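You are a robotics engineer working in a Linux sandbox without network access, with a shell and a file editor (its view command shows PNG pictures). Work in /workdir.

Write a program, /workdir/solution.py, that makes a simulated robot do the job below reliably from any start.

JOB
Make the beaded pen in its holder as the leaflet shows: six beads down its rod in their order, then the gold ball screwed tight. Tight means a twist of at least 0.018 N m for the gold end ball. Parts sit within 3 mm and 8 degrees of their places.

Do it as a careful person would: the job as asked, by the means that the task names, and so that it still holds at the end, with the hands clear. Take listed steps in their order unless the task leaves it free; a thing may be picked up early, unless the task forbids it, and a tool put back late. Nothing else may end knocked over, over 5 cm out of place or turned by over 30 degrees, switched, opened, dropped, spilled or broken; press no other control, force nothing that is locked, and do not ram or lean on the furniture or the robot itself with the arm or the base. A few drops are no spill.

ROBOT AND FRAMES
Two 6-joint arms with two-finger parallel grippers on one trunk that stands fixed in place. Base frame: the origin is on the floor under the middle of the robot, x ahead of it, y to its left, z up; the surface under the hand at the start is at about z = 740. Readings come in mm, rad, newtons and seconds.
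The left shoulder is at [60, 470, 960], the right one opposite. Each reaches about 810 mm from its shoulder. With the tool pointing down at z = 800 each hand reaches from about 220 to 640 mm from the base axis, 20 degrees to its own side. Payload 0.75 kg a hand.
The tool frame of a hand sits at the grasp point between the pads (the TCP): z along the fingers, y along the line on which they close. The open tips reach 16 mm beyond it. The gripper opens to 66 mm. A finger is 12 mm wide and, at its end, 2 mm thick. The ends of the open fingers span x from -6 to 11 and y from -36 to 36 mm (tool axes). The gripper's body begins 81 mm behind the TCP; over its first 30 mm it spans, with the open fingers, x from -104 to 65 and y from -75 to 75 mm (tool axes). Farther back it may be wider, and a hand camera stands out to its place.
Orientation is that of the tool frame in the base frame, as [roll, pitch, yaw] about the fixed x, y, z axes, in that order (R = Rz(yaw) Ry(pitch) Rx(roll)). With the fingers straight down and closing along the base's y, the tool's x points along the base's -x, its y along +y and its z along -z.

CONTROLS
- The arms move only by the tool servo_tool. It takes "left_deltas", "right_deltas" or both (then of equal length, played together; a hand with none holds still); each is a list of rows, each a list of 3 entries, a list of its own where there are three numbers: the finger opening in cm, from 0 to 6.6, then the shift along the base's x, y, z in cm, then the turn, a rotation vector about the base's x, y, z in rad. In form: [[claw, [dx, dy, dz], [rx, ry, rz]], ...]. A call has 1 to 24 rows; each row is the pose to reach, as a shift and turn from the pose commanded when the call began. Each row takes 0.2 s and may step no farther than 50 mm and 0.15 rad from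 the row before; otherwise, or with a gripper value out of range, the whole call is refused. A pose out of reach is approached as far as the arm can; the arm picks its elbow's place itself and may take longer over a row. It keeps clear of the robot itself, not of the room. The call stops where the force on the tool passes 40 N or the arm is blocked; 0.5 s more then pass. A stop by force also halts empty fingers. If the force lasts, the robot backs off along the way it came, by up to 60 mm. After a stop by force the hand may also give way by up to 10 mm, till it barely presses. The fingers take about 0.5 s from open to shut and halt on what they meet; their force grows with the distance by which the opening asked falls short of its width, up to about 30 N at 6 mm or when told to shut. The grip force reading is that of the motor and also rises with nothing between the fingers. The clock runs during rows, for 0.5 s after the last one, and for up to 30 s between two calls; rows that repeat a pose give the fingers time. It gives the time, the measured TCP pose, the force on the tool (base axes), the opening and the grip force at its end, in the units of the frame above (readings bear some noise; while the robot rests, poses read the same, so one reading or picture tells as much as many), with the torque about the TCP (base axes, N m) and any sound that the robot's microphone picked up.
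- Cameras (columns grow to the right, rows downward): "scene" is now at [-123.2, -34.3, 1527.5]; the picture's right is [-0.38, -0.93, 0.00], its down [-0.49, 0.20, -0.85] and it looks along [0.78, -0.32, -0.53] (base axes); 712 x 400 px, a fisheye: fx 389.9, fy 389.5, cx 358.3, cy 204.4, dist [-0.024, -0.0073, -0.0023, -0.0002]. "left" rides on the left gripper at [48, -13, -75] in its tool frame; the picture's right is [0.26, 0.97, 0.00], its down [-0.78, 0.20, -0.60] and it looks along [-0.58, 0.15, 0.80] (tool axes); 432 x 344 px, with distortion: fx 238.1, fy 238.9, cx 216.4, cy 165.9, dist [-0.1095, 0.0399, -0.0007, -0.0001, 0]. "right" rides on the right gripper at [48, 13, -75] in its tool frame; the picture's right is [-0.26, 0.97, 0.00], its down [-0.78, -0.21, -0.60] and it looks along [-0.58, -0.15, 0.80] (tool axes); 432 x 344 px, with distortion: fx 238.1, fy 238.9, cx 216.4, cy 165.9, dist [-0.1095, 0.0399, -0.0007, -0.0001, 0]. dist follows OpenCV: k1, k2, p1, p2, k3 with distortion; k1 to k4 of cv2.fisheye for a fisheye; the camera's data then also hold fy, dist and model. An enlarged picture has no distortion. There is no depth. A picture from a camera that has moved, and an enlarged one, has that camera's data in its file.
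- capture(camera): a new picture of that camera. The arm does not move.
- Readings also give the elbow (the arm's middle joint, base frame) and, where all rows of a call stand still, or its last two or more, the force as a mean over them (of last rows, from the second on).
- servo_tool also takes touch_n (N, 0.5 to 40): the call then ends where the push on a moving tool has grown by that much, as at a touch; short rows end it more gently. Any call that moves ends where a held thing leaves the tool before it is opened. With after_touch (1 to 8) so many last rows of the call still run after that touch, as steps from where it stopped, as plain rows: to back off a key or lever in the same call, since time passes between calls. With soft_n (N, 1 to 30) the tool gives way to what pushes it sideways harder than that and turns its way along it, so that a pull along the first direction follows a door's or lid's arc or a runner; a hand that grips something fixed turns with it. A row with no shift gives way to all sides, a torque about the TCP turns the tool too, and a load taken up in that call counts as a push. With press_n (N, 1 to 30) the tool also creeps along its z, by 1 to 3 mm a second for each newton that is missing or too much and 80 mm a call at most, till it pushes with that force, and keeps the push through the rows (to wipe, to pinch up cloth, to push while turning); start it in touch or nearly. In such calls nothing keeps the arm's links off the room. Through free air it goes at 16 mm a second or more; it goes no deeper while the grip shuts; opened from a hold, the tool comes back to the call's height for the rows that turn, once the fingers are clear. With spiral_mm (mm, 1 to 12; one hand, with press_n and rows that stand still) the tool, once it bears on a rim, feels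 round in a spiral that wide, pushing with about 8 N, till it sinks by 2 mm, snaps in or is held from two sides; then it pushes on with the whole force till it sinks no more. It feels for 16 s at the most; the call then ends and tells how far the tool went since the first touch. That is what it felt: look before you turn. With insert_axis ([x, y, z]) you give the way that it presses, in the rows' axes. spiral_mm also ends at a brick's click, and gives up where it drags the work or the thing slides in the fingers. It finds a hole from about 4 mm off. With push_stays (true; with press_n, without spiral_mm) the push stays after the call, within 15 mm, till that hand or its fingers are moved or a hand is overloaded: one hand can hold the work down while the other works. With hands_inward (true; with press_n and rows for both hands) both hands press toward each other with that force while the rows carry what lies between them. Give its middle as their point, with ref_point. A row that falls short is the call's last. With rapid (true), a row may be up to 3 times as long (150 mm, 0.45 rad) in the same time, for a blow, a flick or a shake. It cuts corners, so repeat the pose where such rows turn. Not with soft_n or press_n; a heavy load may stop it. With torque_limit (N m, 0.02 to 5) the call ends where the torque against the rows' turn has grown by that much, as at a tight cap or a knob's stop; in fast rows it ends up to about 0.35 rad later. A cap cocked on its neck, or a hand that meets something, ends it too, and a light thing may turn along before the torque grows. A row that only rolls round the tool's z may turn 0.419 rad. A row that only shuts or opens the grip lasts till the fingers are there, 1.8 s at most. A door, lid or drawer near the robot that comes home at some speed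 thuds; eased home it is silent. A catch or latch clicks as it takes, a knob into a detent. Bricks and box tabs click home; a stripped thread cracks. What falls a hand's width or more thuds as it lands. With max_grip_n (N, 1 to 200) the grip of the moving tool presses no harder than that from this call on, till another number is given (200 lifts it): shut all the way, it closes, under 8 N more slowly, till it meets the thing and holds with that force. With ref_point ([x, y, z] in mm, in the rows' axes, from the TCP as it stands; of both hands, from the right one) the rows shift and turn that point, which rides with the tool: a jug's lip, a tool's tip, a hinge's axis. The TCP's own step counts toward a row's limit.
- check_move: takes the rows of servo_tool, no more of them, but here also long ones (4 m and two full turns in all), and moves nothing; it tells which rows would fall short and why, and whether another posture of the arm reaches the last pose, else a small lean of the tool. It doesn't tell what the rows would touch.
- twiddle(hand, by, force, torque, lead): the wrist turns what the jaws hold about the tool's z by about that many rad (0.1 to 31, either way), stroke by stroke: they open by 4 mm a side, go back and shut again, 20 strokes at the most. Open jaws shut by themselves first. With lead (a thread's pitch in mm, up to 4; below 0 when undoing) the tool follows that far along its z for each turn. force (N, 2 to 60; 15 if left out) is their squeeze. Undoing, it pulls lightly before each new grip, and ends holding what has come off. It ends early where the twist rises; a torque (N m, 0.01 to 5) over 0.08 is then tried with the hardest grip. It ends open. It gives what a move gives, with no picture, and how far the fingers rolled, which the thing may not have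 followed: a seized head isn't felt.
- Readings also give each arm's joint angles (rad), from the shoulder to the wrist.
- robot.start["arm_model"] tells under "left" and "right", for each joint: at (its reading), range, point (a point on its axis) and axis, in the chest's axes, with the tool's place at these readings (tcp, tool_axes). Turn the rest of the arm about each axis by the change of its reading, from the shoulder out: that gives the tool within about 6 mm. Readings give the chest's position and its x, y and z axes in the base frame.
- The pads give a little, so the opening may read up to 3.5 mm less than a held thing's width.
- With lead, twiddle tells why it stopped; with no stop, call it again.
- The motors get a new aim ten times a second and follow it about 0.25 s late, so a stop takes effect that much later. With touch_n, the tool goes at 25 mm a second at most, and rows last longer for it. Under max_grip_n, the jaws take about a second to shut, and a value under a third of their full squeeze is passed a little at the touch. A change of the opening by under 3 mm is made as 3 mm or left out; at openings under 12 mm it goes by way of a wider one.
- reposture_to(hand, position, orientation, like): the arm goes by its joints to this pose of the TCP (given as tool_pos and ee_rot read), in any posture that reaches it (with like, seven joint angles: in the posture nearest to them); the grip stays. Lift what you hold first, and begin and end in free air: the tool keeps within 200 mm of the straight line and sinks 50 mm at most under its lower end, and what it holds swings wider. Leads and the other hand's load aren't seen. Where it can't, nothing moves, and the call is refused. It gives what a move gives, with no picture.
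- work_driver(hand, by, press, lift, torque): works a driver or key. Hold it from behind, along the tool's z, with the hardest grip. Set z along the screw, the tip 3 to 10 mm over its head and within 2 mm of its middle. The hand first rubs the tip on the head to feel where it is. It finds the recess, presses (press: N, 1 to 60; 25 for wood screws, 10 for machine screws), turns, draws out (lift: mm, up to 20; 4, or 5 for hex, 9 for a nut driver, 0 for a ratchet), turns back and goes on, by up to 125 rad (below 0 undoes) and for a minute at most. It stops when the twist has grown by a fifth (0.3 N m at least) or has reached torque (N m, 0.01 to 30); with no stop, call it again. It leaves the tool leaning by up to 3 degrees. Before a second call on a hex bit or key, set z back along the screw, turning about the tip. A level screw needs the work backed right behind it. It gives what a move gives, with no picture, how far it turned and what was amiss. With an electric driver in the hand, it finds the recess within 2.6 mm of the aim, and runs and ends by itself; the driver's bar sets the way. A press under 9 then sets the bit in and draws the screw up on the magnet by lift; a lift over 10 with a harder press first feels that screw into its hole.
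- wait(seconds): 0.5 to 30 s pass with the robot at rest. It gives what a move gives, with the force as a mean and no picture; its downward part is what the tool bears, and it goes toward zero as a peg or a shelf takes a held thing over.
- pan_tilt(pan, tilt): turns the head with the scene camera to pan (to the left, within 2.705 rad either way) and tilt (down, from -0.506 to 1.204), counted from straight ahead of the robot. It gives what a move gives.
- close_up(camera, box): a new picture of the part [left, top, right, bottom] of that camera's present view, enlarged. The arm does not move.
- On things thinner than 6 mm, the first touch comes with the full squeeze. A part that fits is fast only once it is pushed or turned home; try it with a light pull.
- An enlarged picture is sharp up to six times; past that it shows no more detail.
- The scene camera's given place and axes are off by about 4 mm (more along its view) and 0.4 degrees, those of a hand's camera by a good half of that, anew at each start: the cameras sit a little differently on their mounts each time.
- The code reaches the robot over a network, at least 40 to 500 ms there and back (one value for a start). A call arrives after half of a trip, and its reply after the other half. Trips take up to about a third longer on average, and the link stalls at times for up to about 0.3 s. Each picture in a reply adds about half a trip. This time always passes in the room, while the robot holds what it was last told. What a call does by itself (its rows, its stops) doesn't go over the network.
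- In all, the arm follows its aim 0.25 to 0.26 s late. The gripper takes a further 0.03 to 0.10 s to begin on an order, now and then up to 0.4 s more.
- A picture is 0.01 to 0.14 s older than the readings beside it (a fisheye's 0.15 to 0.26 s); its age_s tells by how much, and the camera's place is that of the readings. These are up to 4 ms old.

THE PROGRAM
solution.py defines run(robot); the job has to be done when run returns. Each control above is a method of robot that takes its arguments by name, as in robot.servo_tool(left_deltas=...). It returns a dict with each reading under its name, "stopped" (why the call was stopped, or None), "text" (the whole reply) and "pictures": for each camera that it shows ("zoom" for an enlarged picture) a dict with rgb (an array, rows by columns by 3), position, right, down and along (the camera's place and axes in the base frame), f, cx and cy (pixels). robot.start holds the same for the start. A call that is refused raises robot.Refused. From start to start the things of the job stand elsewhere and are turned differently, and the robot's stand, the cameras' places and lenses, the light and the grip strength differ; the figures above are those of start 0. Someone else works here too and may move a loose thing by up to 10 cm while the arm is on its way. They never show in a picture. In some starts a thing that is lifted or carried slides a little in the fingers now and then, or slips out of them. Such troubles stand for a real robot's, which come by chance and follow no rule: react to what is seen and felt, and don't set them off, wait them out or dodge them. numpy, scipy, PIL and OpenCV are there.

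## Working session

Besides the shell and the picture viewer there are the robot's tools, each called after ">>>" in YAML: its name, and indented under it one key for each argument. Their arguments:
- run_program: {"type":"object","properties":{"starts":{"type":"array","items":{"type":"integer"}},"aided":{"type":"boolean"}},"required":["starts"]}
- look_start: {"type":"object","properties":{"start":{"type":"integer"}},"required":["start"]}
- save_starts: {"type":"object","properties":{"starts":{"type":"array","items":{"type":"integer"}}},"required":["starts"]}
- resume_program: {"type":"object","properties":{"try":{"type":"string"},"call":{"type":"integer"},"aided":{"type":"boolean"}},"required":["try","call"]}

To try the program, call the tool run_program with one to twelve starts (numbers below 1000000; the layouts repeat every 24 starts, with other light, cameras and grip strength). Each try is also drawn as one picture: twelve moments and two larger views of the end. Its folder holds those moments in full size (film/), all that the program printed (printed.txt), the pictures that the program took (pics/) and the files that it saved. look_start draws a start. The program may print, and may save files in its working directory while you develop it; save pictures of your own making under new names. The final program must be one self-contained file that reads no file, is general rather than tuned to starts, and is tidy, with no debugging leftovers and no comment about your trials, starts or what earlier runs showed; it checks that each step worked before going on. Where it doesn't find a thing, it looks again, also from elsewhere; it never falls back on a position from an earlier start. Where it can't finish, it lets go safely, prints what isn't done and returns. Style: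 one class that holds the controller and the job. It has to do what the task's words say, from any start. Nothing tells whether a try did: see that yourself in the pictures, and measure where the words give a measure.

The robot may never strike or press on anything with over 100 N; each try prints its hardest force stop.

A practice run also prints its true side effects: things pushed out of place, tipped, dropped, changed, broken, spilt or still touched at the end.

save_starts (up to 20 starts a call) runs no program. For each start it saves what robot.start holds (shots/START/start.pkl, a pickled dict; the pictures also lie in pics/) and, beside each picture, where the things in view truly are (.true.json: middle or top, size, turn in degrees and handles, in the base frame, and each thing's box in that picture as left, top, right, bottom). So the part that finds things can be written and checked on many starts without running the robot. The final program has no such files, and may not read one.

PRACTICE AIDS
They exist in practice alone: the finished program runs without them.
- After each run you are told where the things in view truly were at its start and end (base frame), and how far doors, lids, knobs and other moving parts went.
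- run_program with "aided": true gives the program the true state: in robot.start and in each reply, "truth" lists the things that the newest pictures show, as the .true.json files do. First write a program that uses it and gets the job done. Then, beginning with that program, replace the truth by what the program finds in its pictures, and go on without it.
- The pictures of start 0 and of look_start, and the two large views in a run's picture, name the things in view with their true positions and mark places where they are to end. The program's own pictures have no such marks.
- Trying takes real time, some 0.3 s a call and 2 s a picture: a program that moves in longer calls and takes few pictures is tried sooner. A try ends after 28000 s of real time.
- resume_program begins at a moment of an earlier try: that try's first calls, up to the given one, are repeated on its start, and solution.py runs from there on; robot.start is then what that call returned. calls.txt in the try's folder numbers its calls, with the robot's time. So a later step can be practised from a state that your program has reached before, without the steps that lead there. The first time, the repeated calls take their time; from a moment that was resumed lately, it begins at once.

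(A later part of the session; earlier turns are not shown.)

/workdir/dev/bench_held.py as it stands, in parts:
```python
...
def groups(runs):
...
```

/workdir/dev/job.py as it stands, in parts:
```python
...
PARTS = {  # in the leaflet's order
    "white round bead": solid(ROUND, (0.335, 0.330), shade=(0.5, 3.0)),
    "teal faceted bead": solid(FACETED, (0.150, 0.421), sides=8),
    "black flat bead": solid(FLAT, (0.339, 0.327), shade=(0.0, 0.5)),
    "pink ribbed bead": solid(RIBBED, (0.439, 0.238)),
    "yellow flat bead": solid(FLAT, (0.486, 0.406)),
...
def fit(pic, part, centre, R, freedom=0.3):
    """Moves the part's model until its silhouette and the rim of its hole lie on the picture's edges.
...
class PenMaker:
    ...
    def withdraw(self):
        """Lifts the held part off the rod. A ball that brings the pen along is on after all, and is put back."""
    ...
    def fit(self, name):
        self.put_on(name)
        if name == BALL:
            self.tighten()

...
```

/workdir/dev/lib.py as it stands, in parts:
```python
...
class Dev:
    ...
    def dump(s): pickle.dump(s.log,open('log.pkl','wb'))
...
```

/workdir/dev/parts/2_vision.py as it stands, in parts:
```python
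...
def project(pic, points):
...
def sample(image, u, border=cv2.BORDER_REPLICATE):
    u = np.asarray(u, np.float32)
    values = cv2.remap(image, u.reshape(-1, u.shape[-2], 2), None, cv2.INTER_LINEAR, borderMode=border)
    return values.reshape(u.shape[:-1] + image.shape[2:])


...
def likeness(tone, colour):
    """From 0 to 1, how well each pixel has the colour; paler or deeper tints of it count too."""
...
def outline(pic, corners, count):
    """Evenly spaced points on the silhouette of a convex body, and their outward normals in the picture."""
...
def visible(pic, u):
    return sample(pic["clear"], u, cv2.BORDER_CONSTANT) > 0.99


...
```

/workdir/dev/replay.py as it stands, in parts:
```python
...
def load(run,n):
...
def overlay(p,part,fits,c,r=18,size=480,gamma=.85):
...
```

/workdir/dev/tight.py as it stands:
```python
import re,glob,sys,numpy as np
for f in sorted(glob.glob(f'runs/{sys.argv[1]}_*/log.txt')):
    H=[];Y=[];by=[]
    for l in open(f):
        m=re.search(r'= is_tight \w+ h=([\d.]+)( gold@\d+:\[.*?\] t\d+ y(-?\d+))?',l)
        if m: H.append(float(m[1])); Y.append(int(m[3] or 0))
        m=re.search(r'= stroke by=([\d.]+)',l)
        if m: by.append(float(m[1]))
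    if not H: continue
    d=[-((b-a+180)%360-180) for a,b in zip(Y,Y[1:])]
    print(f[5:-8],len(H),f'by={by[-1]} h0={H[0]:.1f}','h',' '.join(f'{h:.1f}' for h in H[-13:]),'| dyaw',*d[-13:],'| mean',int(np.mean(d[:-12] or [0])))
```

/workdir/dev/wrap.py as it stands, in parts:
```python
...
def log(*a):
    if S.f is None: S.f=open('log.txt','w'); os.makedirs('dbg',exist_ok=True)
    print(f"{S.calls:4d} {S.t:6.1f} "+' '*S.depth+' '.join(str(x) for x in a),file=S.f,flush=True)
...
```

>>> run_program:
  starts: [48,49,50,53,84,85,86,87,88,89,90,91]
  aided: true

```text
start 48: the program ran to its end; ended at 1064 s after 665 calls; force stops 0; side effects: none; picture: runs/033_start48/film.png
truly, at the start (base frame, mm): white round bead middle [358.0, 69.0, 748.0], turned -112.0 degrees; teal faceted bead middle [498.0, 46.0, 747.0], turned 81.0 degrees; black flat bead middle [497.0, -178.0, 763.0], turned -100.0 degrees; pink ribbed bead middle [568.0, 269.0, 751.0], turned -20.0 degrees; yellow flat bead middle [447.0, -142.0, 763.0], turned -100.0 degrees; purple round bead middle [428.0, 247.0, 748.0], turned 2.0 degrees; gold end ball middle [548.0, 152.0, 760.0], turned -100.0 degrees; pink pen blank middle [475.0, -40.0, 829.0], turned -90.0 degrees; red round bead middle [429.0, -249.0, 766.0], turned -100.0 degrees; bead board middle [465.0, -200.0, 752.0], turned -100.0 degrees; green ribbed bead middle [488.0, -232.0, 769.0], turned -100.0 degrees; bead board middle [536.0, 163.0, 752.0], turned -110.0 degrees; blue faceted bead middle [572.0, 179.0, 765.0], turned -110.0 degrees
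truly, at the end (base frame, mm): white round bead middle [474.0, -40.0, 825.0], turned -125.0 degrees; teal faceted bead middle [474.0, -40.0, 841.0], turned 37.0 degrees; black flat bead middle [474.0, -40.0, 854.0], turned -159.0 degrees; pink ribbed bead middle [474.0, -40.0, 869.0], turned -27.0 degrees; yellow flat bead middle [474.0, -40.0, 885.0], turned 161.0 degrees; purple round bead middle [474.0, -40.0, 898.0], turned -163.0 degrees; gold end ball middle [474.0, -41.0, 915.0], turned -167.0 degrees; white supply box middle [550.0, 460.0, 767.0], turned -87.0 degrees; brown supply box middle [560.0, -540.0, 767.0], turned -94.0 degrees; bead board middle [466.0, -201.0, 752.0], turned -100.0 degrees; blue faceted bead middle [572.0, 179.0, 765.0], turned -110.0 degrees
Setback: the purple round bead isn't where it seemed to be
Setback: the right arm stopped short: stopped in row 4 (right hand): the held thing left the tool; the commanded pose is now the measured one
Setback: the right arm stopped short: stopped in row 4 (right hand): the held thing left the tool; the commanded pose is now the measured one
The pen is finished.
calls 665 t 1064 cpu 163

start 49: the program ran to its end; ended at 1155 s after 695 calls; force stops 0; side effects: none; picture: runs/033_start49/film.png
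truly, at the start (base frame, mm): white round bead middle [328.0, -77.0, 749.0], turned 128.0 degrees; teal faceted bead middle [575.0, 101.0, 747.0], turned -38.0 degrees; pink ribbed bead middle [618.0, 179.0, 751.0], turned -121.0 degrees; yellow flat bead middle [393.0, 27.0, 763.0], turned -79.0 degrees; purple round bead middle [417.0, 261.0, 748.0], turned 157.0 degrees; gold end ball middle [456.0, 342.0, 748.0], turned 30.0 degrees; red round bead middle [413.0, -79.0, 766.0], turned -79.0 degrees; green ribbed bead middle [463.0, -42.0, 769.0], turned -79.0 degrees; bead board middle [430.0, -21.0, 752.0], turned -79.0 degrees; pink pen blank middle [525.0, 160.0, 829.0], turned -90.0 degrees; bead board middle [525.0, 345.0, 752.0], turned -90.0 degrees; brown supply box middle [610.0, -340.0, 767.0], turned -94.0 degrees; blue faceted bead middle [553.0, 372.0, 765.0], turned -90.0 degrees
truly, at the end (base frame, mm): white round bead middle [525.0, 160.0, 825.0], turned -139.0 degrees; teal faceted bead middle [525.0, 160.0, 841.0], turned -95.0 degrees; black flat bead middle [525.0, 160.0, 854.0], turned -68.0 degrees; pink ribbed bead middle [525.0, 160.0, 869.0], turned -104.0 degrees; yellow flat bead middle [525.0, 160.0, 885.0], turned -74.0 degrees; purple round bead middle [525.0, 160.0, 898.0], turned -63.0 degrees; gold end ball middle [525.0, 160.0, 915.0], turned -12.0 degrees; blue faceted bead middle [553.0, 372.0, 765.0], turned -90.0 degrees; bead board middle [525.0, 345.0, 752.0], turned -90.0 degrees; brown supply box middle [610.0, -340.0, 767.0], turned -94.0 degrees; pink pen blank middle [525.0, 160.0, 829.0], turned -93.0 degrees
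Setback: drill failure with the ball seated
The pen is finished.
calls 695 t 1155 cpu 161

start 50: the program ran to its end; ended at 847 s after 693 calls; force stops 0; side effects: none; picture: runs/033_start50/film.png
truly, at the start (base frame, mm): white round bead middle [574.0, 86.0, 748.0], turned -33.0 degrees; teal faceted bead middle [415.0, 234.0, 747.0], turned 158.0 degrees; black flat bead middle [533.0, -154.0, 763.0], turned -64.0 degrees; pink ribbed bead middle [651.0, 104.0, 751.0], turned 24.0 degrees; yellow flat bead middle [470.0, -155.0, 763.0], turned -64.0 degrees; purple round bead middle [478.0, 60.0, 748.0], turned -136.0 degrees; gold end ball middle [412.0, 198.0, 748.0], turned -9.0 degrees; pink pen blank middle [525.0, 10.0, 829.0], turned -90.0 degrees; bead board middle [525.0, 195.0, 752.0], turned -90.0 degrees; blue faceted bead middle [553.0, 222.0, 765.0], turned -90.0 degrees; red round bead middle [519.0, -252.0, 766.0], turned -64.0 degrees; bead board middle [520.0, -191.0, 752.0], turned -64.0 degrees; green ribbed bead middle [557.0, -203.0, 769.0], turned -64.0 degrees
truly, at the end (base frame, mm): white round bead middle [525.0, 10.0, 825.0], turned -42.0 degrees; teal faceted bead middle [525.0, 10.0, 841.0], turned 28.0 degrees; black flat bead middle [525.0, 10.0, 854.0], turned 20.0 degrees; pink ribbed bead middle [525.0, 10.0, 869.0], turned 18.0 degrees; yellow flat bead middle [525.0, 10.0, 885.0], turned 40.0 degrees; purple round bead middle [525.0, 10.0, 898.0], turned 169.0 degrees; gold end ball middle [525.0, 10.0, 915.0], turned 172.0 degrees; brown supply box middle [610.0, -490.0, 767.0], turned -94.0 degrees; white supply box middle [600.0, 510.0, 767.0], turned -87.0 degrees; blue faceted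 bead middle [553.0, 222.0, 765.0], turned -90.0 degrees; bead board middle [525.0, 195.0, 752.0], turned -90.0 degrees; bead board middle [518.0, -193.0, 752.0], turned -63.0 degrees
Setback: the white round bead isn't where it seemed to be
Setback: drill failure with the ball seated
The pen is finished.
calls 693 t 847 cpu 157

start 53: the program ran to its end; ended at 708 s after 574 calls; force stops 0; side effects: none; picture: runs/033_start53/film.png
truly, at the start (base frame, mm): teal faceted bead middle [376.0, 23.0, 747.0], turned -12.0 degrees; black flat bead middle [427.0, -120.0, 763.0], turned -61.0 degrees; pink ribbed bead middle [352.0, 130.0, 751.0], turned -67.0 degrees; yellow flat bead middle [365.0, -124.0, 763.0], turned -61.0 degrees; purple round bead middle [399.0, 157.0, 748.0], turned 141.0 degrees; gold end ball middle [554.0, 229.0, 748.0], turned 86.0 degrees; red round bead middle [418.0, -218.0, 766.0], turned -61.0 degrees; green ribbed bead middle [454.0, -167.0, 769.0], turned -61.0 degrees; bead board middle [416.0, -157.0, 752.0], turned -61.0 degrees; blue faceted bead middle [481.0, 251.0, 765.0], turned -83.0 degrees; bead board middle [456.0, 221.0, 752.0], turned -83.0 degrees; pink pen blank middle [475.0, 60.0, 829.0], turned -90.0 degrees; brown supply box middle [560.0, -440.0, 767.0], turned -94.0 degrees
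truly, at the end (base frame, mm): teal faceted bead middle [475.0, 60.0, 841.0], turned -20.0 degrees; black flat bead middle [475.0, 60.0, 854.0], turned -47.0 degrees; pink ribbed bead middle [475.0, 60.0, 869.0], turned 167.0 degrees; yellow flat bead middle [475.0, 60.0, 885.0], turned -31.0 degrees; purple round bead middle [475.0, 60.0, 898.0], turned 128.0 degrees; gold end ball middle [475.0, 60.0, 915.0], turned 31.0 degrees; brown supply box middle [560.0, -440.0, 767.0], turned -94.0 degrees; blue faceted bead middle [481.0, 251.0, 765.0], turned -83.0 degrees; white supply box middle [550.0, 560.0, 767.0], turned -87.0 degrees; bead board middle [456.0, 221.0, 752.0], turned -83.0 degrees
Setback: drill failure with the ball seated
The pen is finished.
calls 574 t 708 cpu 133

start 84: the program ran to its end; ended at 922 s after 610 calls; force stops 0; side effects: none; picture: runs/033_start84/film.png
truly, at the start (base frame, mm): teal faceted bead middle [407.0, 269.0, 747.0], turned -144.0 degrees; black flat bead middle [475.0, -222.0, 763.0], turned -112.0 degrees; pink ribbed bead middle [490.0, 28.0, 751.0], turned 138.0 degrees; yellow flat bead middle [434.0, -176.0, 763.0], turned -112.0 degrees; purple round bead middle [297.0, 32.0, 760.0], turned -121.0 degrees; gold end ball middle [407.0, -82.0, 748.0], turned 76.0 degrees; blue faceted bead middle [395.0, 107.0, 765.0], turned -105.0 degrees; bead board middle [361.0, 88.0, 752.0], turned -105.0 degrees; pink pen blank middle [475.0, -40.0, 829.0], turned -90.0 degrees; red round bead middle [392.0, -276.0, 766.0], turned -112.0 degrees; green ribbed bead middle [455.0, -272.0, 769.0], turned -112.0 degrees; bead board middle [439.0, -237.0, 752.0], turned -112.0 degrees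; brown supply box middle [560.0, -540.0, 767.0], turned -94.0 degrees
truly, at the end (base frame, mm): teal faceted bead middle [475.0, -40.0, 841.0], turned 14.0 degrees; black flat bead middle [475.0, -40.0, 854.0], turned 26.0 degrees; pink ribbed bead middle [475.0, -40.0, 869.0], turned 147.0 degrees; yellow flat bead middle [475.0, -40.0, 885.0], turned 112.0 degrees; purple round bead middle [475.0, -40.0, 898.0], turned -149.0 degrees; gold end ball middle [475.0, -40.0, 915.0], turned 39.0 degrees; white supply box middle [550.0, 460.0, 767.0], turned -87.0 degrees; brown supply box middle [560.0, -540.0, 767.0], turned -94.0 degrees; bead board middle [439.0, -237.0, 752.0], turned -113.0 degrees
Setback: the white round bead isn't where it seemed to be
Setback: drill failure with the ball seated
The pen is finished.
calls 610 t 922 cpu 154

start 85: the program ran to its end; ended at 873 s after 613 calls; force stops 0; side effects: none; picture: runs/033_start85/film.png
truly, at the start (base frame, mm): white round bead middle [457.0, -306.0, 760.0], turned -10.0 degrees; teal faceted bead middle [429.0, -65.0, 747.0], turned -138.0 degrees; black flat bead middle [504.0, -215.0, 763.0], turned -118.0 degrees; pink ribbed bead middle [418.0, 294.0, 751.0], turned 171.0 degrees; yellow flat bead middle [467.0, -165.0, 763.0], turned -118.0 degrees; purple round bead middle [596.0, 76.0, 748.0], turned -74.0 degrees; gold end ball middle [358.0, 135.0, 748.0], turned 71.0 degrees; pink pen blank middle [475.0, -40.0, 829.0], turned -90.0 degrees; bead board middle [475.0, 145.0, 752.0], turned -90.0 degrees; blue faceted bead middle [503.0, 172.0, 765.0], turned -90.0 degrees; red round bead middle [416.0, -261.0, 766.0], turned -118.0 degrees; green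 ribbed bead middle [479.0, -263.0, 769.0], turned -118.0 degrees; bead board middle [466.0, -226.0, 752.0], turned -118.0 degrees; leaflet middle [725.0, -67.0, 873.0], turned -91.0 degrees
truly, at the end (base frame, mm): teal faceted bead middle [475.0, -40.0, 841.0], turned -92.0 degrees; black flat bead middle [475.0, -40.0, 854.0], turned -107.0 degrees; pink ribbed bead middle [475.0, -40.0, 869.0], turned -26.0 degrees; yellow flat bead middle [475.0, -40.0, 885.0], turned 136.0 degrees; purple round bead middle [475.0, -40.0, 898.0], turned -67.0 degrees; gold end ball middle [475.0, -40.0, 914.0], turned -34.0 degrees; white supply box middle [550.0, 460.0, 767.0], turned -87.0 degrees; brown supply box middle [560.0, -540.0, 767.0], turned -94.0 degrees; bead board middle [464.0, -226.0, 752.0], turned -116.0 degrees; blue faceted bead middle [503.0, 172.0, 765.0], turned -90.0 degrees
The pen is finished.
calls 613 t 873 cpu 131

start 86: the program ran to its end; ended at 949 s after 665 calls; force stops 0; side effects: none; picture: runs/033_start86/film.png
truly, at the start (base frame, mm): white round bead middle [410.0, 124.0, 748.0], turned 125.0 degrees; teal faceted bead middle [538.0, 146.0, 752.0], turned -180.0 degrees; black flat bead middle [569.0, -78.0, 763.0], turned -57.0 degrees; pink ribbed bead middle [405.0, 175.0, 751.0], turned 64.0 degrees; yellow flat bead middle [507.0, -86.0, 763.0], turned -57.0 degrees; purple round bead middle [451.0, 49.0, 748.0], turned -35.0 degrees; gold end ball middle [573.0, 146.0, 748.0], turned -121.0 degrees; bead board middle [525.0, 295.0, 752.0], turned -90.0 degrees; blue faceted bead middle [553.0, 322.0, 765.0], turned -90.0 degrees; red round bead middle [566.0, -177.0, 766.0], turned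 -57.0 degrees; bead board middle [560.0, -116.0, 752.0], turned -57.0 degrees; green ribbed bead middle [598.0, -124.0, 769.0], turned -57.0 degrees
truly, at the end (base frame, mm): white round bead middle [525.0, 110.0, 825.0], turned 70.0 degrees; teal faceted bead middle [525.0, 110.0, 841.0], turned -110.0 degrees; black flat bead middle [525.0, 110.0, 854.0], turned -107.0 degrees; pink ribbed bead middle [525.0, 110.0, 869.0], turned -83.0 degrees; yellow flat bead middle [525.0, 110.0, 885.0], turned -134.0 degrees; purple round bead middle [525.0, 111.0, 898.0], turned -35.0 degrees; gold end ball middle [525.0, 110.0, 915.0], turned -121.0 degrees; brown supply box middle [610.0, -390.0, 767.0], turned -94.0 degrees; blue faceted bead middle [553.0, 322.0, 765.0], turned -90.0 degrees; bead board middle [525.0, 295.0, 752.0], turned -90.0 degrees; white supply box middle [600.0, 610.0, 767.0], turned -87.0 degrees
The pen is finished.
calls 665 t 949 cpu 139

start 87: the program ran to its end; ended at 999 s after 660 calls; force stops 0; side effects: none; picture: runs/033_start87/film.png
truly, at the start (base frame, mm): white round bead middle [577.0, -146.0, 748.0], turned 84.0 degrees; black flat bead middle [543.0, -145.0, 763.0], turned -97.0 degrees; pink ribbed bead middle [563.0, 228.0, 751.0], turned -125.0 degrees; purple round bead middle [581.0, 48.0, 748.0], turned 109.0 degrees; gold end ball middle [406.0, -17.0, 748.0], turned 141.0 degrees; pink pen blank middle [475.0, 60.0, 829.0], turned -90.0 degrees; red round bead middle [478.0, -219.0, 766.0], turned -97.0 degrees; bead board middle [475.0, 245.0, 752.0], turned -90.0 degrees; green ribbed bead middle [537.0, -199.0, 769.0], turned -97.0 degrees; blue faceted bead middle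 [503.0, 272.0, 765.0], turned -90.0 degrees; bead board middle [512.0, -169.0, 752.0], turned -97.0 degrees; brown supply box middle [560.0, -440.0, 767.0], turned -94.0 degrees; leaflet middle [722.0, 149.0, 873.0], turned -85.0 degrees
truly, at the end (base frame, mm): teal faceted bead middle [476.0, 60.0, 841.0], turned 47.0 degrees; black flat bead middle [475.0, 60.0, 854.0], turned -35.0 degrees; pink ribbed bead middle [475.0, 60.0, 869.0], turned -150.0 degrees; yellow flat bead middle [475.0, 60.0, 885.0], turned -18.0 degrees; purple round bead middle [475.0, 60.0, 898.0], turned 140.0 degrees; gold end ball middle [475.0, 60.0, 915.0], turned 107.0 degrees; brown supply box middle [560.0, -440.0, 767.0], turned -94.0 degrees; blue faceted bead middle [503.0, 272.0, 765.0], turned -90.0 degrees; white supply box middle [550.0, 560.0, 767.0], turned -87.0 degrees; bead board middle [475.0, 245.0, 752.0], turned -90.0 degrees
Setback: the part is no longer where it was seen
Setback: drill failure with the ball seated
The pen is finished.
calls 660 t 998 cpu 164

start 88: the program ran to its end; ended at 1087 s after 712 calls; force stops 0; side effects: none; picture: runs/033_start88/film.png
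truly, at the start (base frame, mm): white round bead middle [545.0, 170.0, 748.0], turned 117.0 degrees; teal faceted bead middle [541.0, 237.0, 747.0], turned 178.0 degrees; black flat bead middle [422.0, -17.0, 763.0], turned -118.0 degrees; pink ribbed bead middle [448.0, 485.0, 751.0], turned -117.0 degrees; yellow flat bead middle [386.0, 33.0, 763.0], turned -118.0 degrees; purple round bead middle [605.0, 442.0, 749.0], turned -104.0 degrees; gold end ball middle [442.0, 102.0, 748.0], turned 89.0 degrees; red round bead middle [335.0, -62.0, 766.0], turned -118.0 degrees; pink pen blank middle [475.0, 160.0, 829.0], turned -90.0 degrees; green ribbed bead middle [397.0, -65.0, 769.0], turned -118.0 degrees; bead board middle [385.0, -28.0, 752.0], turned -118.0 degrees; bead board middle [521.0, 345.0, 752.0], turned -110.0 degrees; blue faceted bead middle [556.0, 361.0, 765.0], turned -110.0 degrees; brown supply box middle [560.0, -340.0, 767.0], turned -94.0 degrees; leaflet middle [795.0, 115.0, 873.0], turned -100.0 degrees
truly, at the end (base frame, mm): white round bead middle [475.0, 160.0, 825.0], turned -178.0 degrees; teal faceted bead middle [475.0, 160.0, 841.0], turned -157.0 degrees; black flat bead middle [475.0, 160.0, 854.0], turned -112.0 degrees; pink ribbed bead middle [475.0, 160.0, 869.0], turned 40.0 degrees; yellow flat bead middle [475.0, 160.0, 885.0], turned -108.0 degrees; purple round bead middle [475.0, 160.0, 898.0], turned 52.0 degrees; gold end ball middle [475.0, 160.0, 915.0], turned -48.0 degrees; brown supply box middle [560.0, -340.0, 767.0], turned -94.0 degrees; blue faceted bead middle [556.0, 361.0, 765.0], turned -110.0 degrees; bead board middle [521.0, 345.0, 752.0], turned -110.0 degrees; pink pen blank middle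 [475.0, 160.0, 829.0], turned -93.0 degrees
Setback: the left arm stopped short: stopped in row 4 (left hand): the held thing left the tool; the commanded pose is now the measured one
The pen is finished.
calls 712 t 1087 cpu 160

start 89: the program ran to its end; ended at 815 s after 653 calls; force stops 0; side effects: none; picture: runs/033_start89/film.png
truly, at the start (base frame, mm): white round bead middle [590.0, -112.0, 748.0], turned 110.0 degrees; teal faceted bead middle [381.0, -47.0, 747.0], turned -34.0 degrees; black flat bead middle [494.0, -65.0, 763.0], turned -90.0 degrees; pink ribbed bead middle [599.0, 81.0, 751.0], turned 49.0 degrees; yellow flat bead middle [438.0, -39.0, 763.0], turned -90.0 degrees; purple round bead middle [487.0, 217.0, 748.0], turned 156.0 degrees; gold end ball middle [551.0, 126.0, 748.0], turned 9.0 degrees; pink pen blank middle [475.0, 60.0, 829.0], turned -90.0 degrees; red round bead middle [439.0, -147.0, 766.0], turned -90.0 degrees; green ribbed bead middle [495.0, -119.0, 769.0], turned -90.0 degrees; bead board middle [467.0, -92.0, 752.0], turned -90.0 degrees; bead board middle [549.0, 259.0, 752.0], turned -84.0 degrees; blue faceted bead middle [574.0, 289.0, 765.0], turned -84.0 degrees
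truly, at the end (base frame, mm): teal faceted bead middle [475.0, 60.0, 841.0], turned -27.0 degrees; black flat bead middle [475.0, 60.0, 854.0], turned -23.0 degrees; pink ribbed bead middle [475.0, 60.0, 869.0], turned 63.0 degrees; yellow flat bead middle [475.0, 60.0, 885.0], turned -111.0 degrees; purple round bead middle [475.0, 60.0, 898.0], turned 102.0 degrees; gold end ball middle [475.0, 60.0, 915.0], turned -36.0 degrees; brown supply box middle [560.0, -440.0, 767.0], turned -94.0 degrees; blue faceted bead middle [574.0, 289.0, 765.0], turned -84.0 degrees; white supply box middle [550.0, 560.0, 767.0], turned -87.0 degrees; bead board middle [549.0, 259.0, 752.0], turned -84.0 degrees
Setback: drill failure with the ball seated
Setback: the left arm stopped short: stopped in row 4 (left hand): the held thing left the tool; the commanded pose is now the measured one
Setback: the left arm stopped short: stopped in row 4 (left hand): the held thing left the tool; the commanded pose is now the measured one
The pen is finished.
calls 653 t 815 cpu 150

start 90: the program ran to its end; ended at 835 s after 666 calls; force stops 0; side effects: none; picture: runs/033_start90/film.png
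truly, at the start (base frame, mm): white round bead middle [555.0, -116.0, 748.0], turned 170.0 degrees; teal faceted bead middle [601.0, 1.0, 747.0], turned 83.0 degrees; black flat bead middle [478.0, -194.0, 763.0], turned -87.0 degrees; pink ribbed bead middle [381.0, 173.0, 751.0], turned -123.0 degrees; yellow flat bead middle [420.0, -170.0, 763.0], turned -87.0 degrees; purple round bead middle [534.0, 274.0, 760.0], turned 149.0 degrees; gold end ball middle [567.0, 200.0, 748.0], turned 10.0 degrees; pink pen blank middle [475.0, 10.0, 829.0], turned -90.0 degrees; bead board middle [479.0, 206.0, 752.0], turned -98.0 degrees; blue faceted bead middle [510.0, 229.0, 765.0], turned -98.0 degrees; red round bead middle [426.0, -278.0, 766.0], turned -87.0 degrees; green ribbed bead middle [480.0, -248.0, 769.0], turned -87.0 degrees; bead board middle [451.0, -223.0, 752.0], turned -87.0 degrees
truly, at the end (base frame, mm): teal faceted bead middle [475.0, 10.0, 841.0], turned 36.0 degrees; black flat bead middle [475.0, 10.0, 854.0], turned 41.0 degrees; pink ribbed bead middle [475.0, 10.0, 869.0], turned 61.0 degrees; yellow flat bead middle [475.0, 10.0, 885.0], turned 50.0 degrees; purple round bead middle [475.0, 9.0, 898.0], turned -145.0 degrees; gold end ball middle [475.0, 10.0, 915.0], turned -62.0 degrees; brown supply box middle [560.0, -490.0, 767.0], turned -94.0 degrees; white supply box middle [550.0, 510.0, 767.0], turned -87.0 degrees; blue faceted bead middle [512.0, 227.0, 765.0], turned -99.0 degrees; bead board middle [452.0, -223.0, 752.0], turned -88.0 degrees; bead board middle [480.0, 205.0, 752.0], turned -99.0 degrees
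The pen is finished.
calls 666 t 835 cpu 148

start 91: the program ran to its end; ended at 834 s after 642 calls; force stops 0; side effects: none; picture: runs/033_start91/film.png
truly, at the start (base frame, mm): white round bead middle [408.0, -31.0, 748.0], turned -99.0 degrees; teal faceted bead middle [426.0, 26.0, 747.0], turned 132.0 degrees; black flat bead middle [395.0, -184.0, 763.0], turned -67.0 degrees; pink ribbed bead middle [375.0, 176.0, 751.0], turned -136.0 degrees; yellow flat bead middle [333.0, -181.0, 763.0], turned -67.0 degrees; purple round bead middle [602.0, -159.0, 748.0], turned 8.0 degrees; gold end ball middle [486.0, 291.0, 748.0], turned 154.0 degrees; bead board middle [475.0, 145.0, 752.0], turned -90.0 degrees; blue faceted bead middle [503.0, 172.0, 765.0], turned -90.0 degrees; pink pen blank middle [475.0, -40.0, 829.0], turned -90.0 degrees; green ribbed bead middle [416.0, -234.0, 769.0], turned -67.0 degrees; red round bead middle [375.0, -281.0, 766.0], turned -67.0 degrees; bead board middle [380.0, -220.0, 752.0], turned -67.0 degrees
truly, at the end (base frame, mm): white round bead middle [475.0, -40.0, 825.0], turned -111.0 degrees; pink ribbed bead middle [475.0, -40.0, 869.0], turned 69.0 degrees; yellow flat bead middle [475.0, -40.0, 885.0], turned 139.0 degrees; purple round bead middle [475.0, -40.0, 898.0], turned 35.0 degrees; gold end ball middle [475.0, -40.0, 915.0], turned -43.0 degrees; white supply box middle [550.0, 460.0, 767.0], turned -87.0 degrees; brown supply box middle [560.0, -540.0, 767.0], turned -94.0 degrees; green ribbed bead middle [415.0, -232.0, 769.0], turned -66.0 degrees; blue faceted bead middle [503.0, 172.0, 765.0], turned -90.0 degrees; bead board middle [378.0, -219.0, 752.0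], turned -67.0 degrees
Setback: the part isn't in the fingers
Setback: drill failure with the ball seated
The pen is finished.
calls 642 t 834 cpu 144
```

```bash
cd /workdir
for s in 48 49 50 53 84 85 86 87 88 89 90 91; do echo "== $s"; awk '/DOUBT/{p=1} p{print} p&&/put_on|survey|> align/{exit}' runs/033_start$s/log.txt | grep -E "DOUBT|track|gap|lower went|set_fingers|STOP|align|set_down" | sed -E 's/ +/ /g; s/(survey).*/\1/; s/axis=.*sc=/sc=/' | cut -c1-110 | head -6; done; python3 dev/tight.py 033 | cut -c1-200
```

```text
== 48
 301 555.1 DOUBT 0
 303 557.8 track #74 purp d=[-0.5 0.2 0.1] tool=[14.6 0.1 28.1] sc=0.77 hole=0.60 0.1s
 303 557.8 gap 3.14 [0.7 1.0 -2.9] gold@303:[475.0, -42.0, 942.0] t1 y-121
 309 568.4 = lower went=[0.5 -0.8 -23.5]
 311 571.0 = set_fingers 29.9 -> 29.6 F=[-1.2 0.5 -0.1] M=-0.001
== 49
 346 634.2 DOUBT 1
 348 637.2 track #77 purp NONE
 348 637.2 > set_down l
 361 663.6 = lower went=[1.9 -1.2 -39.8]
 363 666.4 = set_fingers 29.9 -> 29.8 F=[0.0 0.4 0.0] M=0.004
== 50
 330 482.3 DOUBT 1
 333 485.5 track #84 purp d=[-0.3 0.1 0.3] tool=[16.8 0.8 27.1] sc=0.83 hole=0.57 0.1s
 333 485.5 gap 1.85 [-0.6 0.1 -1.8] gold@333:[527.0, 10.0, 940.0] t1 y-156
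 339 494.0 = lower went=[2.1 -2.1 -21.4]
 341 496.0 = set_fingers 29.9 -> 29.8 F=[1.8 -0.8 1.1] M=0.064
== 53
 299 422.1 DOUBT 1
 301 423.8 track #72 purp d=[-0.1 0.1 -0.1] tool=[11.1 -0.8 30.4] sc=0.73 hole=0.39 0.1s
 301 423.8 gap 0.92 [0.6 -0.4 0.6] gold@301:[476.0, 58.0, 939.0] t1 y71
 304 429.0 = lower went=[2.6 -3.0 -9.8]
 306 430.9 = set_fingers 29.9 -> 30.0 F=[-0.1 0.2 -1.2] M=0.043
== 84
 301 531.6 DOUBT 1
 303 534.3 track #74 purp d=[-0.1 0.6 0.0] tool=[15.9 0.8 27.9] sc=0.75 hole=0.46 0.1s
 303 534.3 gap 1.22 [-0.3 -0.2 -1.2] gold@303:[476.0, -42.0, 940.0] t1 y86
 307 541.7 = lower went=[1.6 -2.4 -16.3]
 309 544.3 = set_fingers 29.9 -> 30.3 F=[-1.1 1.0 -1.3] M=-0.015
== 85
 289 476.4 DOUBT 0
 291 478.9 track #70 purp d=[0.2 -0.1 -0.1] tool=[14.4 -1.5 28.8] sc=0.68 hole=0.45 0.1s
 291 478.9 gap 1.36 [-0.2 0.4 -1.3] gold@291:[476.0, -38.0, 940.0] t1 y55
 295 486.1 = lower went=[1.8 2.8 -16.2]
 297 488.4 = set_fingers 29.9 -> 30.0 F=[-0.7 -1.6 -0.7] M=-0.009
== 86
 334 542.7 DOUBT 0
 336 545.2 track #74 purp NONE
 337 545.2 track #75 purp d=[2.1 -2.5 0.1] tool=[25.6 -0.2 48.7] sc=0.82 hole=0.73 0.1s
 337 545.2 gap 20.18 [-0.9 2.3 20.0] gold@337:[524.0, 113.0, 941.0] t5 y-65
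 337 545.2 > align l [527.2 112.2 912.6]
== 87
 343 592.7 DOUBT 1
 345 595.3 track #84 purp d=[0.3 0.7 0.2] tool=[14.8 1.3 28.2] sc=0.75 hole=0.50 0.1s
 345 595.3 gap 2.01 [0.6 -0.5 -1.8] gold@345:[476.0, 61.0, 941.0] t1 y150
 351 605.5 = lower went=[1.2 -3.6 -23.1]
 353 608.0 = set_fingers 29.9 -> 29.8 F=[1.7 -1.8 -0.6] M=0.020
== 88
 372 630.6 DOUBT 0
 375 634.8 track #79 purp d=[-0.6 -0.1 0.1] tool=[15.9 1.1 28.8] sc=0.79 hole=0.72 0.1s
 375 634.8 gap 1.91 [0.7 1.7 -0.4] gold@375:[476.0, 157.0, 940.0] t1 y-6
 379 641.2 = lower went=[3.5 -0.7 -16.2]
 381 643.8 = set_fingers 29.9 -> 30.0 F=[-0.5 1.1 -0.3] M=-0.005
== 89
 319 444.9 DOUBT 1
 321 447.0 track #72 purp d=[0.1 -0.3 -0.1] tool=[13.1 -0.7 29.3] sc=0.76 hole=0.46 0.1s
 321 447.0 gap 2.20 [0.8 -0.5 2.0] gold@321:[475.0, 58.0, 937.0] t1 y14
 325 452.8 = lower went=[2.9 -2.1 -15.6]
 327 454.9 = set_fingers 29.9 -> 29.9 F=[1.6 -1.9 -0.8] M=0.012
== 90
 344 498.8 DOUBT 0
 347 502.0 track #93 purp d=[-0.3 -0.2 0.0] tool=[13.8 1.2 30.3] sc=0.74 hole=0.47 0.1s
 347 502.0 gap 1.68 [1.3 -1.0 0.5] gold@347:[476.0, 10.0, 939.0] t1 y-21
 350 507.4 = lower went=[2.3 -4.2 -10.5]
 352 509.5 = set_fingers 29.9 -> 29.7 F=[2.2 -3.4 0.1] M=-0.026
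== 91
 332 502.3 DOUBT 1
 334 504.4 track #75 purp d=[0.1 0.5 0.2] tool=[16.1 1.1 29.0] sc=0.76 hole=0.56 0.1s
 334 504.4 gap 2.18 [-0.1 -1.3 -1.7] gold@334:[477.0, -41.0, 941.0] t1 y0
 339 511.9 = lower went=[1.8 -1.8 -19.6]
 341 514.0 = set_fingers 29.9 -> 30.0 F=[-1.6 2.4 -1.0] M=-0.036
033_start48 39 by=1.3 h0=20.5 h 16.7 16.7 16.1 16.2 16.1 16.2 16.2 16.2 16.2 16.2 16.5 16.0 16.3 | dyaw 68 73 67 77 46 12 1 3 2 2 2 -1 4 | mean 72
033_start49 39 by=1.3 h0=20.9 h 16.8 16.6 16.5 16.3 16.4 16.4 16.5 16.5 16.5 16.3 16.3 16.4 16.4 | dyaw 78 65 76 73 61 8 3 0 0 2 0 1 0 | mean 72
033_start50 45 by=1.15 h0=20.6 h 16.6 16.4 16.5 16.1 16.5 16.3 16.3 16.6 16.4 16.4 16.4 16.4 16.4 | dyaw 60 65 56 56 65 8 3 0 0 -2 3 -1 0 | mean 59
033_start53 38 by=1.3 h0=20.9 h 17.0 16.8 16.5 16.4 16.3 16.4 16.3 16.3 16.3 16.2 16.5 16.3 16.4 | dyaw 64 77 73 69 76 51 2 2 1 -1 1 1 0 | mean 72
033_start84 39 by=1.3 h0=20.7 h 16.9 16.9 16.6 16.6 16.5 16.5 16.5 16.7 16.8 16.7 16.5 16.5 16.5 | dyaw 69 75 78 63 61 20 0 0 0 1 -2 1 2 | mean 71
033_start85 39 by=1.3 h0=20.9 h 16.7 16.7 16.4 16.3 16.5 16.6 16.6 16.3 16.2 16.3 16.4 16.4 17.2 | dyaw 70 76 71 71 72 22 4 4 1 4 2 0 1 | mean 72
033_start86 38 by=1.3 h0=20.9 h 16.8 16.8 16.5 16.4 16.4 16.3 16.4 16.4 16.5 16.5 16.4 16.6 16.4 | dyaw 72 69 82 61 75 49 17 7 2 2 1 0 0 | mean 72
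033_start87 39 by=1.3 h0=20.8 h 16.3 16.4 16.3 16.3 16.2 15.9 16.0 16.1 16.1 16.2 16.1 15.9 16.1 | dyaw 77 72 69 76 59 6 2 0 1 5 0 -2 2 | mean 72
033_start88 39 by=1.3 h0=20.7 h 16.7 16.5 16.4 16.3 16.3 16.2 16.3 16.1 16.4 16.2 16.1 16.2 16.4 | dyaw 71 70 78 64 58 22 0 -3 0 0 0 5 0 | mean 71
033_start89 38 by=1.3 h0=20.9 h 16.6 16.5 16.4 16.4 16.3 16.3 16.3 16.3 16.2 16.4 16.2 16.2 16.2 | dyaw 72 68 80 64 74 49 12 10 2 0 0 0 0 | mean 72
033_start90 41 by=1.3 h0=20.8 h 16.7 16.2 16.4 16.7 16.4 16.3 16.2 16.4 16.3 16.4 16.5 16.5 16.4 | dyaw 64 78 70 61 42 6 1 0 1 0 0 0 0 | mean 68
033_start91 39 by=1.3 h0=20.8 h 17.1 16.9 16.7 16.6 16.4 16.5 16.5 16.4 16.6 16.6 16.4 16.6 16.4 | dyaw 71 77 64 76 58 22 2 2 1 1 -2 2 -2 | mean 71
```

```bash
cd /workdir; grep -h "is_on.*True" runs/033*/log.txt | grep -oE " t[0-9]+ " | sort | uniq -c | tr '\n' ' '; echo; awk '/isn.t in the fingers/{print NR; exit}' runs/033_start91/log.txt | while read n; do sed -n "$((n-14)),$((n+12))p" runs/033_start91/log.txt | grep -v "= move" | cut -c1-150; done; python3 - <<'E'
import cv2,numpy as np,glob
ims=[]
for s in (85,86,87,88,89,90,91,84):
    f=sorted(glob.glob(f'runs/033_start{s}/pics/*_zoom.json'))
    import json
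    sc=[x for x in f if json.load(open(x))['position'][2]>1400]
    a,b=[cv2.imread(x[:-4]+'png') for x in sc[2:4]]
    print(a.shape); ims.append(np.hstack([a[:a.shape[0]*2//5],b[:b.shape[0]*2//5]]))
ims=[cv2.resize(i,(1000,int(1000*i.shape[0]/i.shape[1])),interpolation=cv2.INTER_AREA) for i in ims]
h=min(i.shape[0] for i in ims); ims=[i[:h] for i in ims]
cv2.imwrite('/tmp/m.jpg',np.vstack([np.hstack(ims[i:i+2]) for i in range(0,8,2)]))
E
```

```text
     55  t0       32  t1        2  t180  
 113  150.9   > search r black flat bead
 113  150.9   = plan_grasp right heading=-158 radial=40 tilt=32 op=32.9 merit=24.6
 117  172.3   recog #24 blac d=[-1.3 -6.6 0.8] tool=[12.9 8.6 67.5] axis=[-0.8 1.7]+ sc=0.83 hole=0.69 0.4s
 117  172.3   > close_in r blac . [3.5 0.0 11.0] R
 119  174.6    track #25 blac d=[0.0 1.9 -0.5] tool=[13.6 -0.2 28.2] axis=[-0.3 1.9]+ sc=0.56 hole=0.91 0.1s
 121  176.5    track #26 blac d=[-0.1 0.8 0.3] tool=[3.9 0.8 11.2] axis=[-0.0 1.9]+ sc=0.81 hole=0.90 0.1s
 122  178.1   = set_fingers 0 -> 18.0 F=[-2.9 -2.7 1.6] M=0.056
 125  181.2   track #27 blac NONE
 125  181.2   recog #28 blac NONE
 125  181.2   RAISE RuntimeError("the part isn't in the fingers")
 125  181.2  RAISE RuntimeError("the part isn't in the fingers")
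 125  181.2 > clear_hand r
 125  181.2  > set_down r
 128  192.7   > lower r [2.1 0.0 10.8] [330.0 -25.0 780.0] R range(10, 70, 4)
(712, 712, 3)
(712, 712, 3)
(712, 712, 3)
(712, 712, 3)
(712, 712, 3)
(712, 712, 3)
(712, 712, 3)
(712, 712, 3)
```

View /tmp/m.jpg

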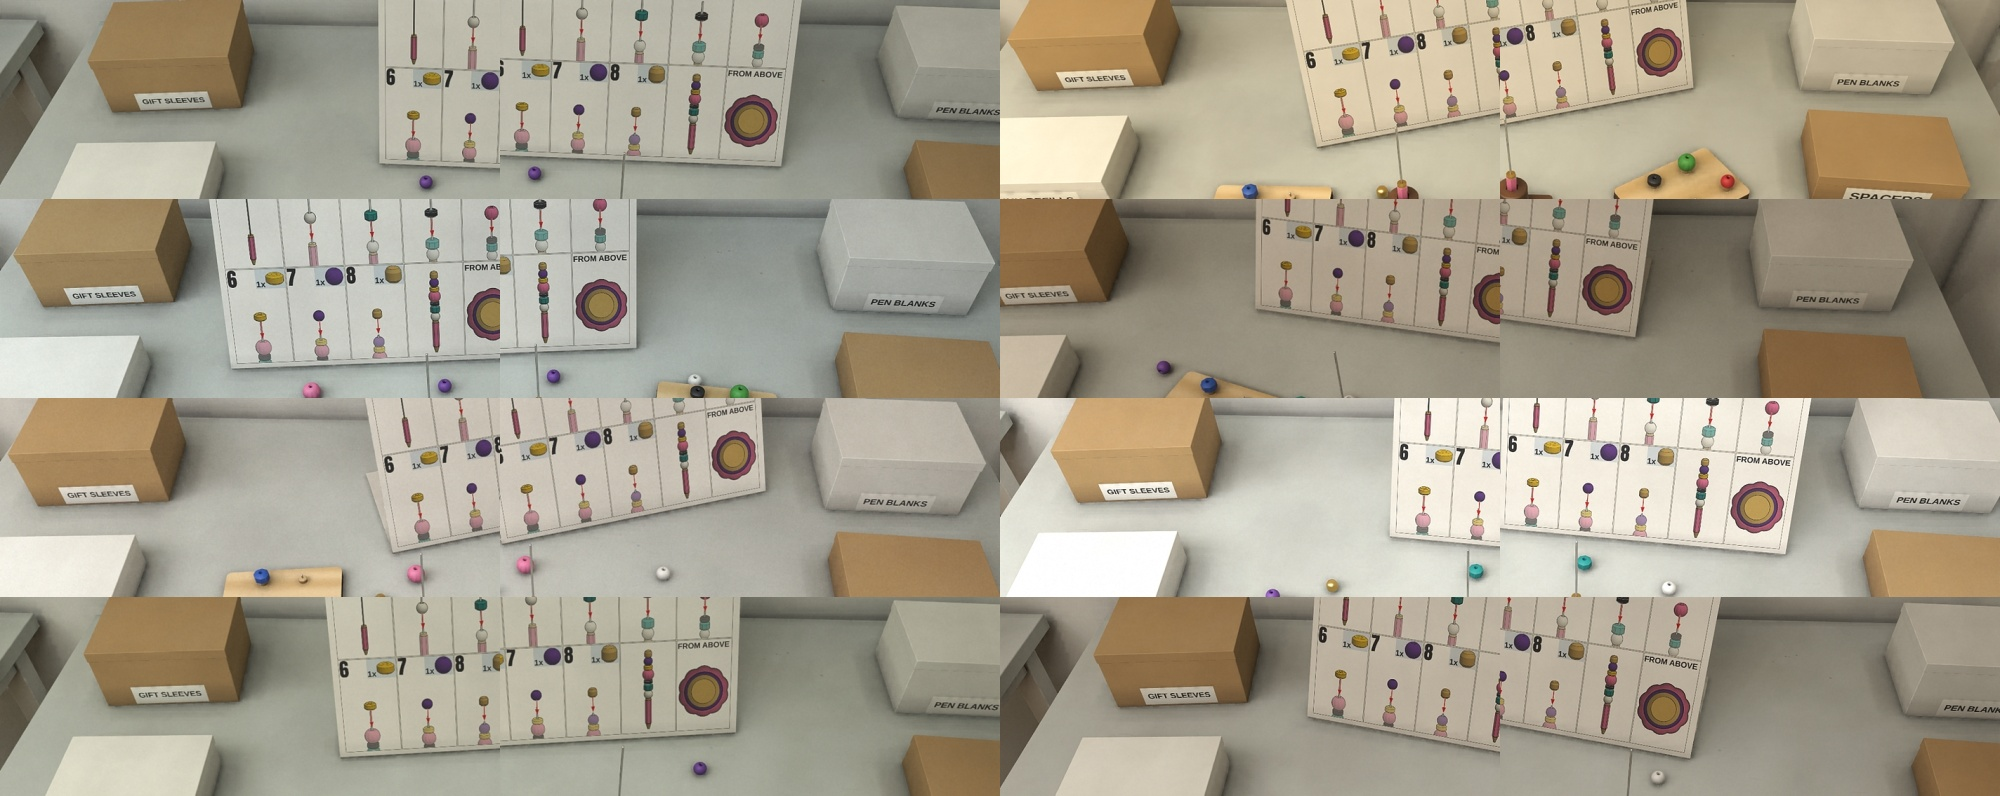

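```bash
cd /workdir; python3 - <<'E'
import sys; sys.path.insert(0,'dev')
from replay import *
ims=[]
for n in (26,27):
    kind,pic,(name,c,a,k)=load('033_start91',n); part=PARTS[name]
    g=fit(pic,part,c,a[0]); print(g.score,g.hole,pic['white'])
    pts,_=outline(pic,g.centre+part.vertices@g.R.T,72); t=sample(pic['tone'],project(pic,g.centre+.7*(pts-g.centre)))
    print(np.median(t,0),np.median(t/t.sum(1,keepdims=True),0),likeness(t,part).mean())
    ims+=[overlay(pic,part,[g],c,20,400),overlay(pic,part,[],c,20,400,gamma=.4)]
cv2.imwrite('/tmp/m.jpg',np.hstack(ims))
E
grep -h "track #.* blac" runs/03[023]*/log.txt | grep -oE "sc=[0-9.]+" | cut -c4-6 | sort | uniq -c | tr '\n' ' '; for c in whit teal pink yell purp gold; do echo; echo -n $c; grep -h "track #.* $c" runs/03[023]*/log.txt | grep -oE "sc=[0-9.]+|NONE" | cut -c4-6 | sort | uniq -c | tr -s '\n ' ' '; done
```

```text
0.8121825188662873 0.8960768526645989 [133.13 127.92  97.99]
[0.17 0.17 0.21] [0.28 0.32 0.4 ] 0.38167173
0.22832748000569503 0.8893063700573928 [151.01 140.93 112.01]
[0.15 0.17 0.19] [0.28 0.32 0.39] 0.1288767
      1 0.4       1 0.5       1 0.6      27 0.7     112 0.8      47 0.9 
whit 3 0.3 9 0.4 68 0.5 96 0.6 27 0.7 3 0.8 3 E 
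teal 2 0.4 5 0.6 46 0.7 101 0.8 31 0.9 
pink 3 0.5 72 0.6 121 0.7 30 0.8 
yell 8 0.6 53 0.7 127 0.8 13 0.9 
purp 31 0.4 288 0.5 807 0.6 175 0.7 168 0.8 27 0.9 4 E 
gold 4 0.4 8 0.5 35 0.6 92 0.7 996 0.8 927 0.9 2 E 
```

View /tmp/m.jpg

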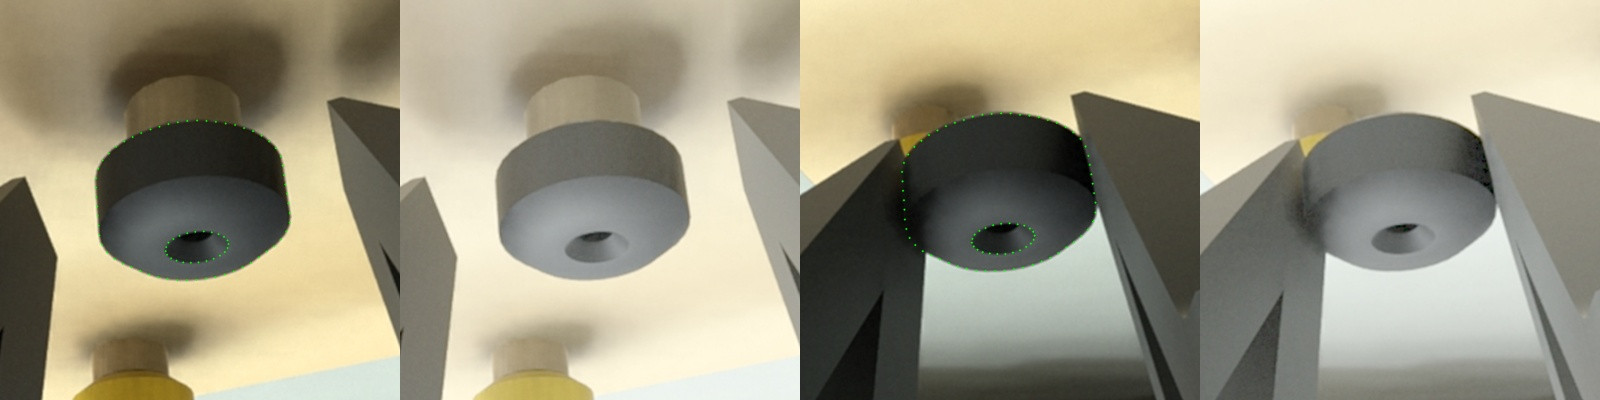

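```bash
cd /workdir; cat > /tmp/col.py <<'E'
import sys,re,glob,pickle,collections; sys.path[:0]=['/workdir/dev']
from replay import *
from multiprocessing import Pool
cv2.setNumThreads(1)
def one(x):
    f,d=x
    kind,pic,(name,centre,a,k)=load(None,f); part=PARTS[name]
    g=fit(pic,part,centre+d,a[0]); pts,_=outline(pic,g.centre+part.vertices@g.R.T,72)
    seen=visible(pic,project(pic,pts)); seen=seen/max(seen.sum(),30)
    t=sample(pic['tone'],project(pic,g.centre+.7*(pts-g.centre)))
    return f,name,t,seen
fs=[]
for L in sorted(glob.glob('/workdir/runs/03[023]*/log.txt')):
    n=collections.Counter()
    for m in re.finditer(r'track #(\d+) (\w+) d=\[(\S+) (\S+) (\S+)\]',open(L).read()):
        n[m[2]]+=1
        if n[m[2]]<9: fs.append((L[:-7]+f'dbg/{int(m[1]):03d}.pkl',np.array(m.groups()[2:],float)))
fs.append(('/workdir/runs/033_start91/dbg/027.pkl',np.zeros(3)))
with Pool(2) as p: R=p.map(one,fs,8)
pickle.dump(R,open('/tmp/col.pkl','wb'))
E
python3 /tmp/col.py; cat > /tmp/col2.py <<'E'
import sys,pickle; sys.path[:0]=['/workdir/dev']
from replay import *
R=pickle.load(open('/tmp/col.pkl','rb'))
for name,part in PARTS.items():
    r=sorted([(likeness(t,part)@s,f,t) for f,n,t,s in R if n==name],key=lambda x:x[0])
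    print(name[:4],len(r),np.percentile([x[0] for x in r],[0,1,3,10,50]),'|',*[f"{f[14:25]}/{f[-7:-4]} {np.median(t/t.sum(1,keepdims=True),0)[:2]} {np.median(t.mean(1)):.2f};" for c,f,t in r[:3]])
E
python3 /tmp/col2.py
```

```text
whit 193 [0.38 0.41 0.5  0.56 0.78] | 032_start65/007 [0.34 0.33] 0.40; 032_start40/007 [0.34 0.33] 0.39; 033_start89/008 [0.34 0.33] 0.40;
teal 185 [0.37 0.39 0.43 0.53 0.84] | 032_start63/025 [0.21 0.4 ] 0.27; 032_start26/016 [0.21 0.41] 0.18; 032_start63/026 [0.2 0.4] 0.27;
blac 187 [0.12 0.26 0.38 0.52 0.81] | 033_start91/027 [0.28 0.32] 0.17; 033_start87/032 [0.29 0.32] 0.24; 033_start91/025 [0.28 0.32] 0.22;
pink 191 [0.73 0.75 0.78 0.84 0.98] | 032_start67/039 [0.45 0.24] 0.43; 033_start90/038 [0.45 0.24] 0.45; 033_start91/041 [0.45 0.24] 0.40;
yell 187 [0.35 0.49 0.52 0.59 0.84] | 033_start87/050 [0.43 0.41] 0.68; 033_start87/051 [0.43 0.4 ] 0.58; 030_start30/050 [0.5  0.39] 0.37;
purp 256 [0.61 0.65 0.72 0.78 0.91] | 033_start48/059 [0.34 0.23] 0.27; 033_start49/061 [0.35 0.23] 0.30; 030_start24/061 [0.34 0.23] 0.28;
gold 256 [0.76 0.8  0.84 0.88 0.94] | 030_start28/067 [0.45 0.36] 0.47; 030_start31/073 [0.45 0.36] 0.46; 032_start40/083 [0.43 0.36] 0.58;
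```

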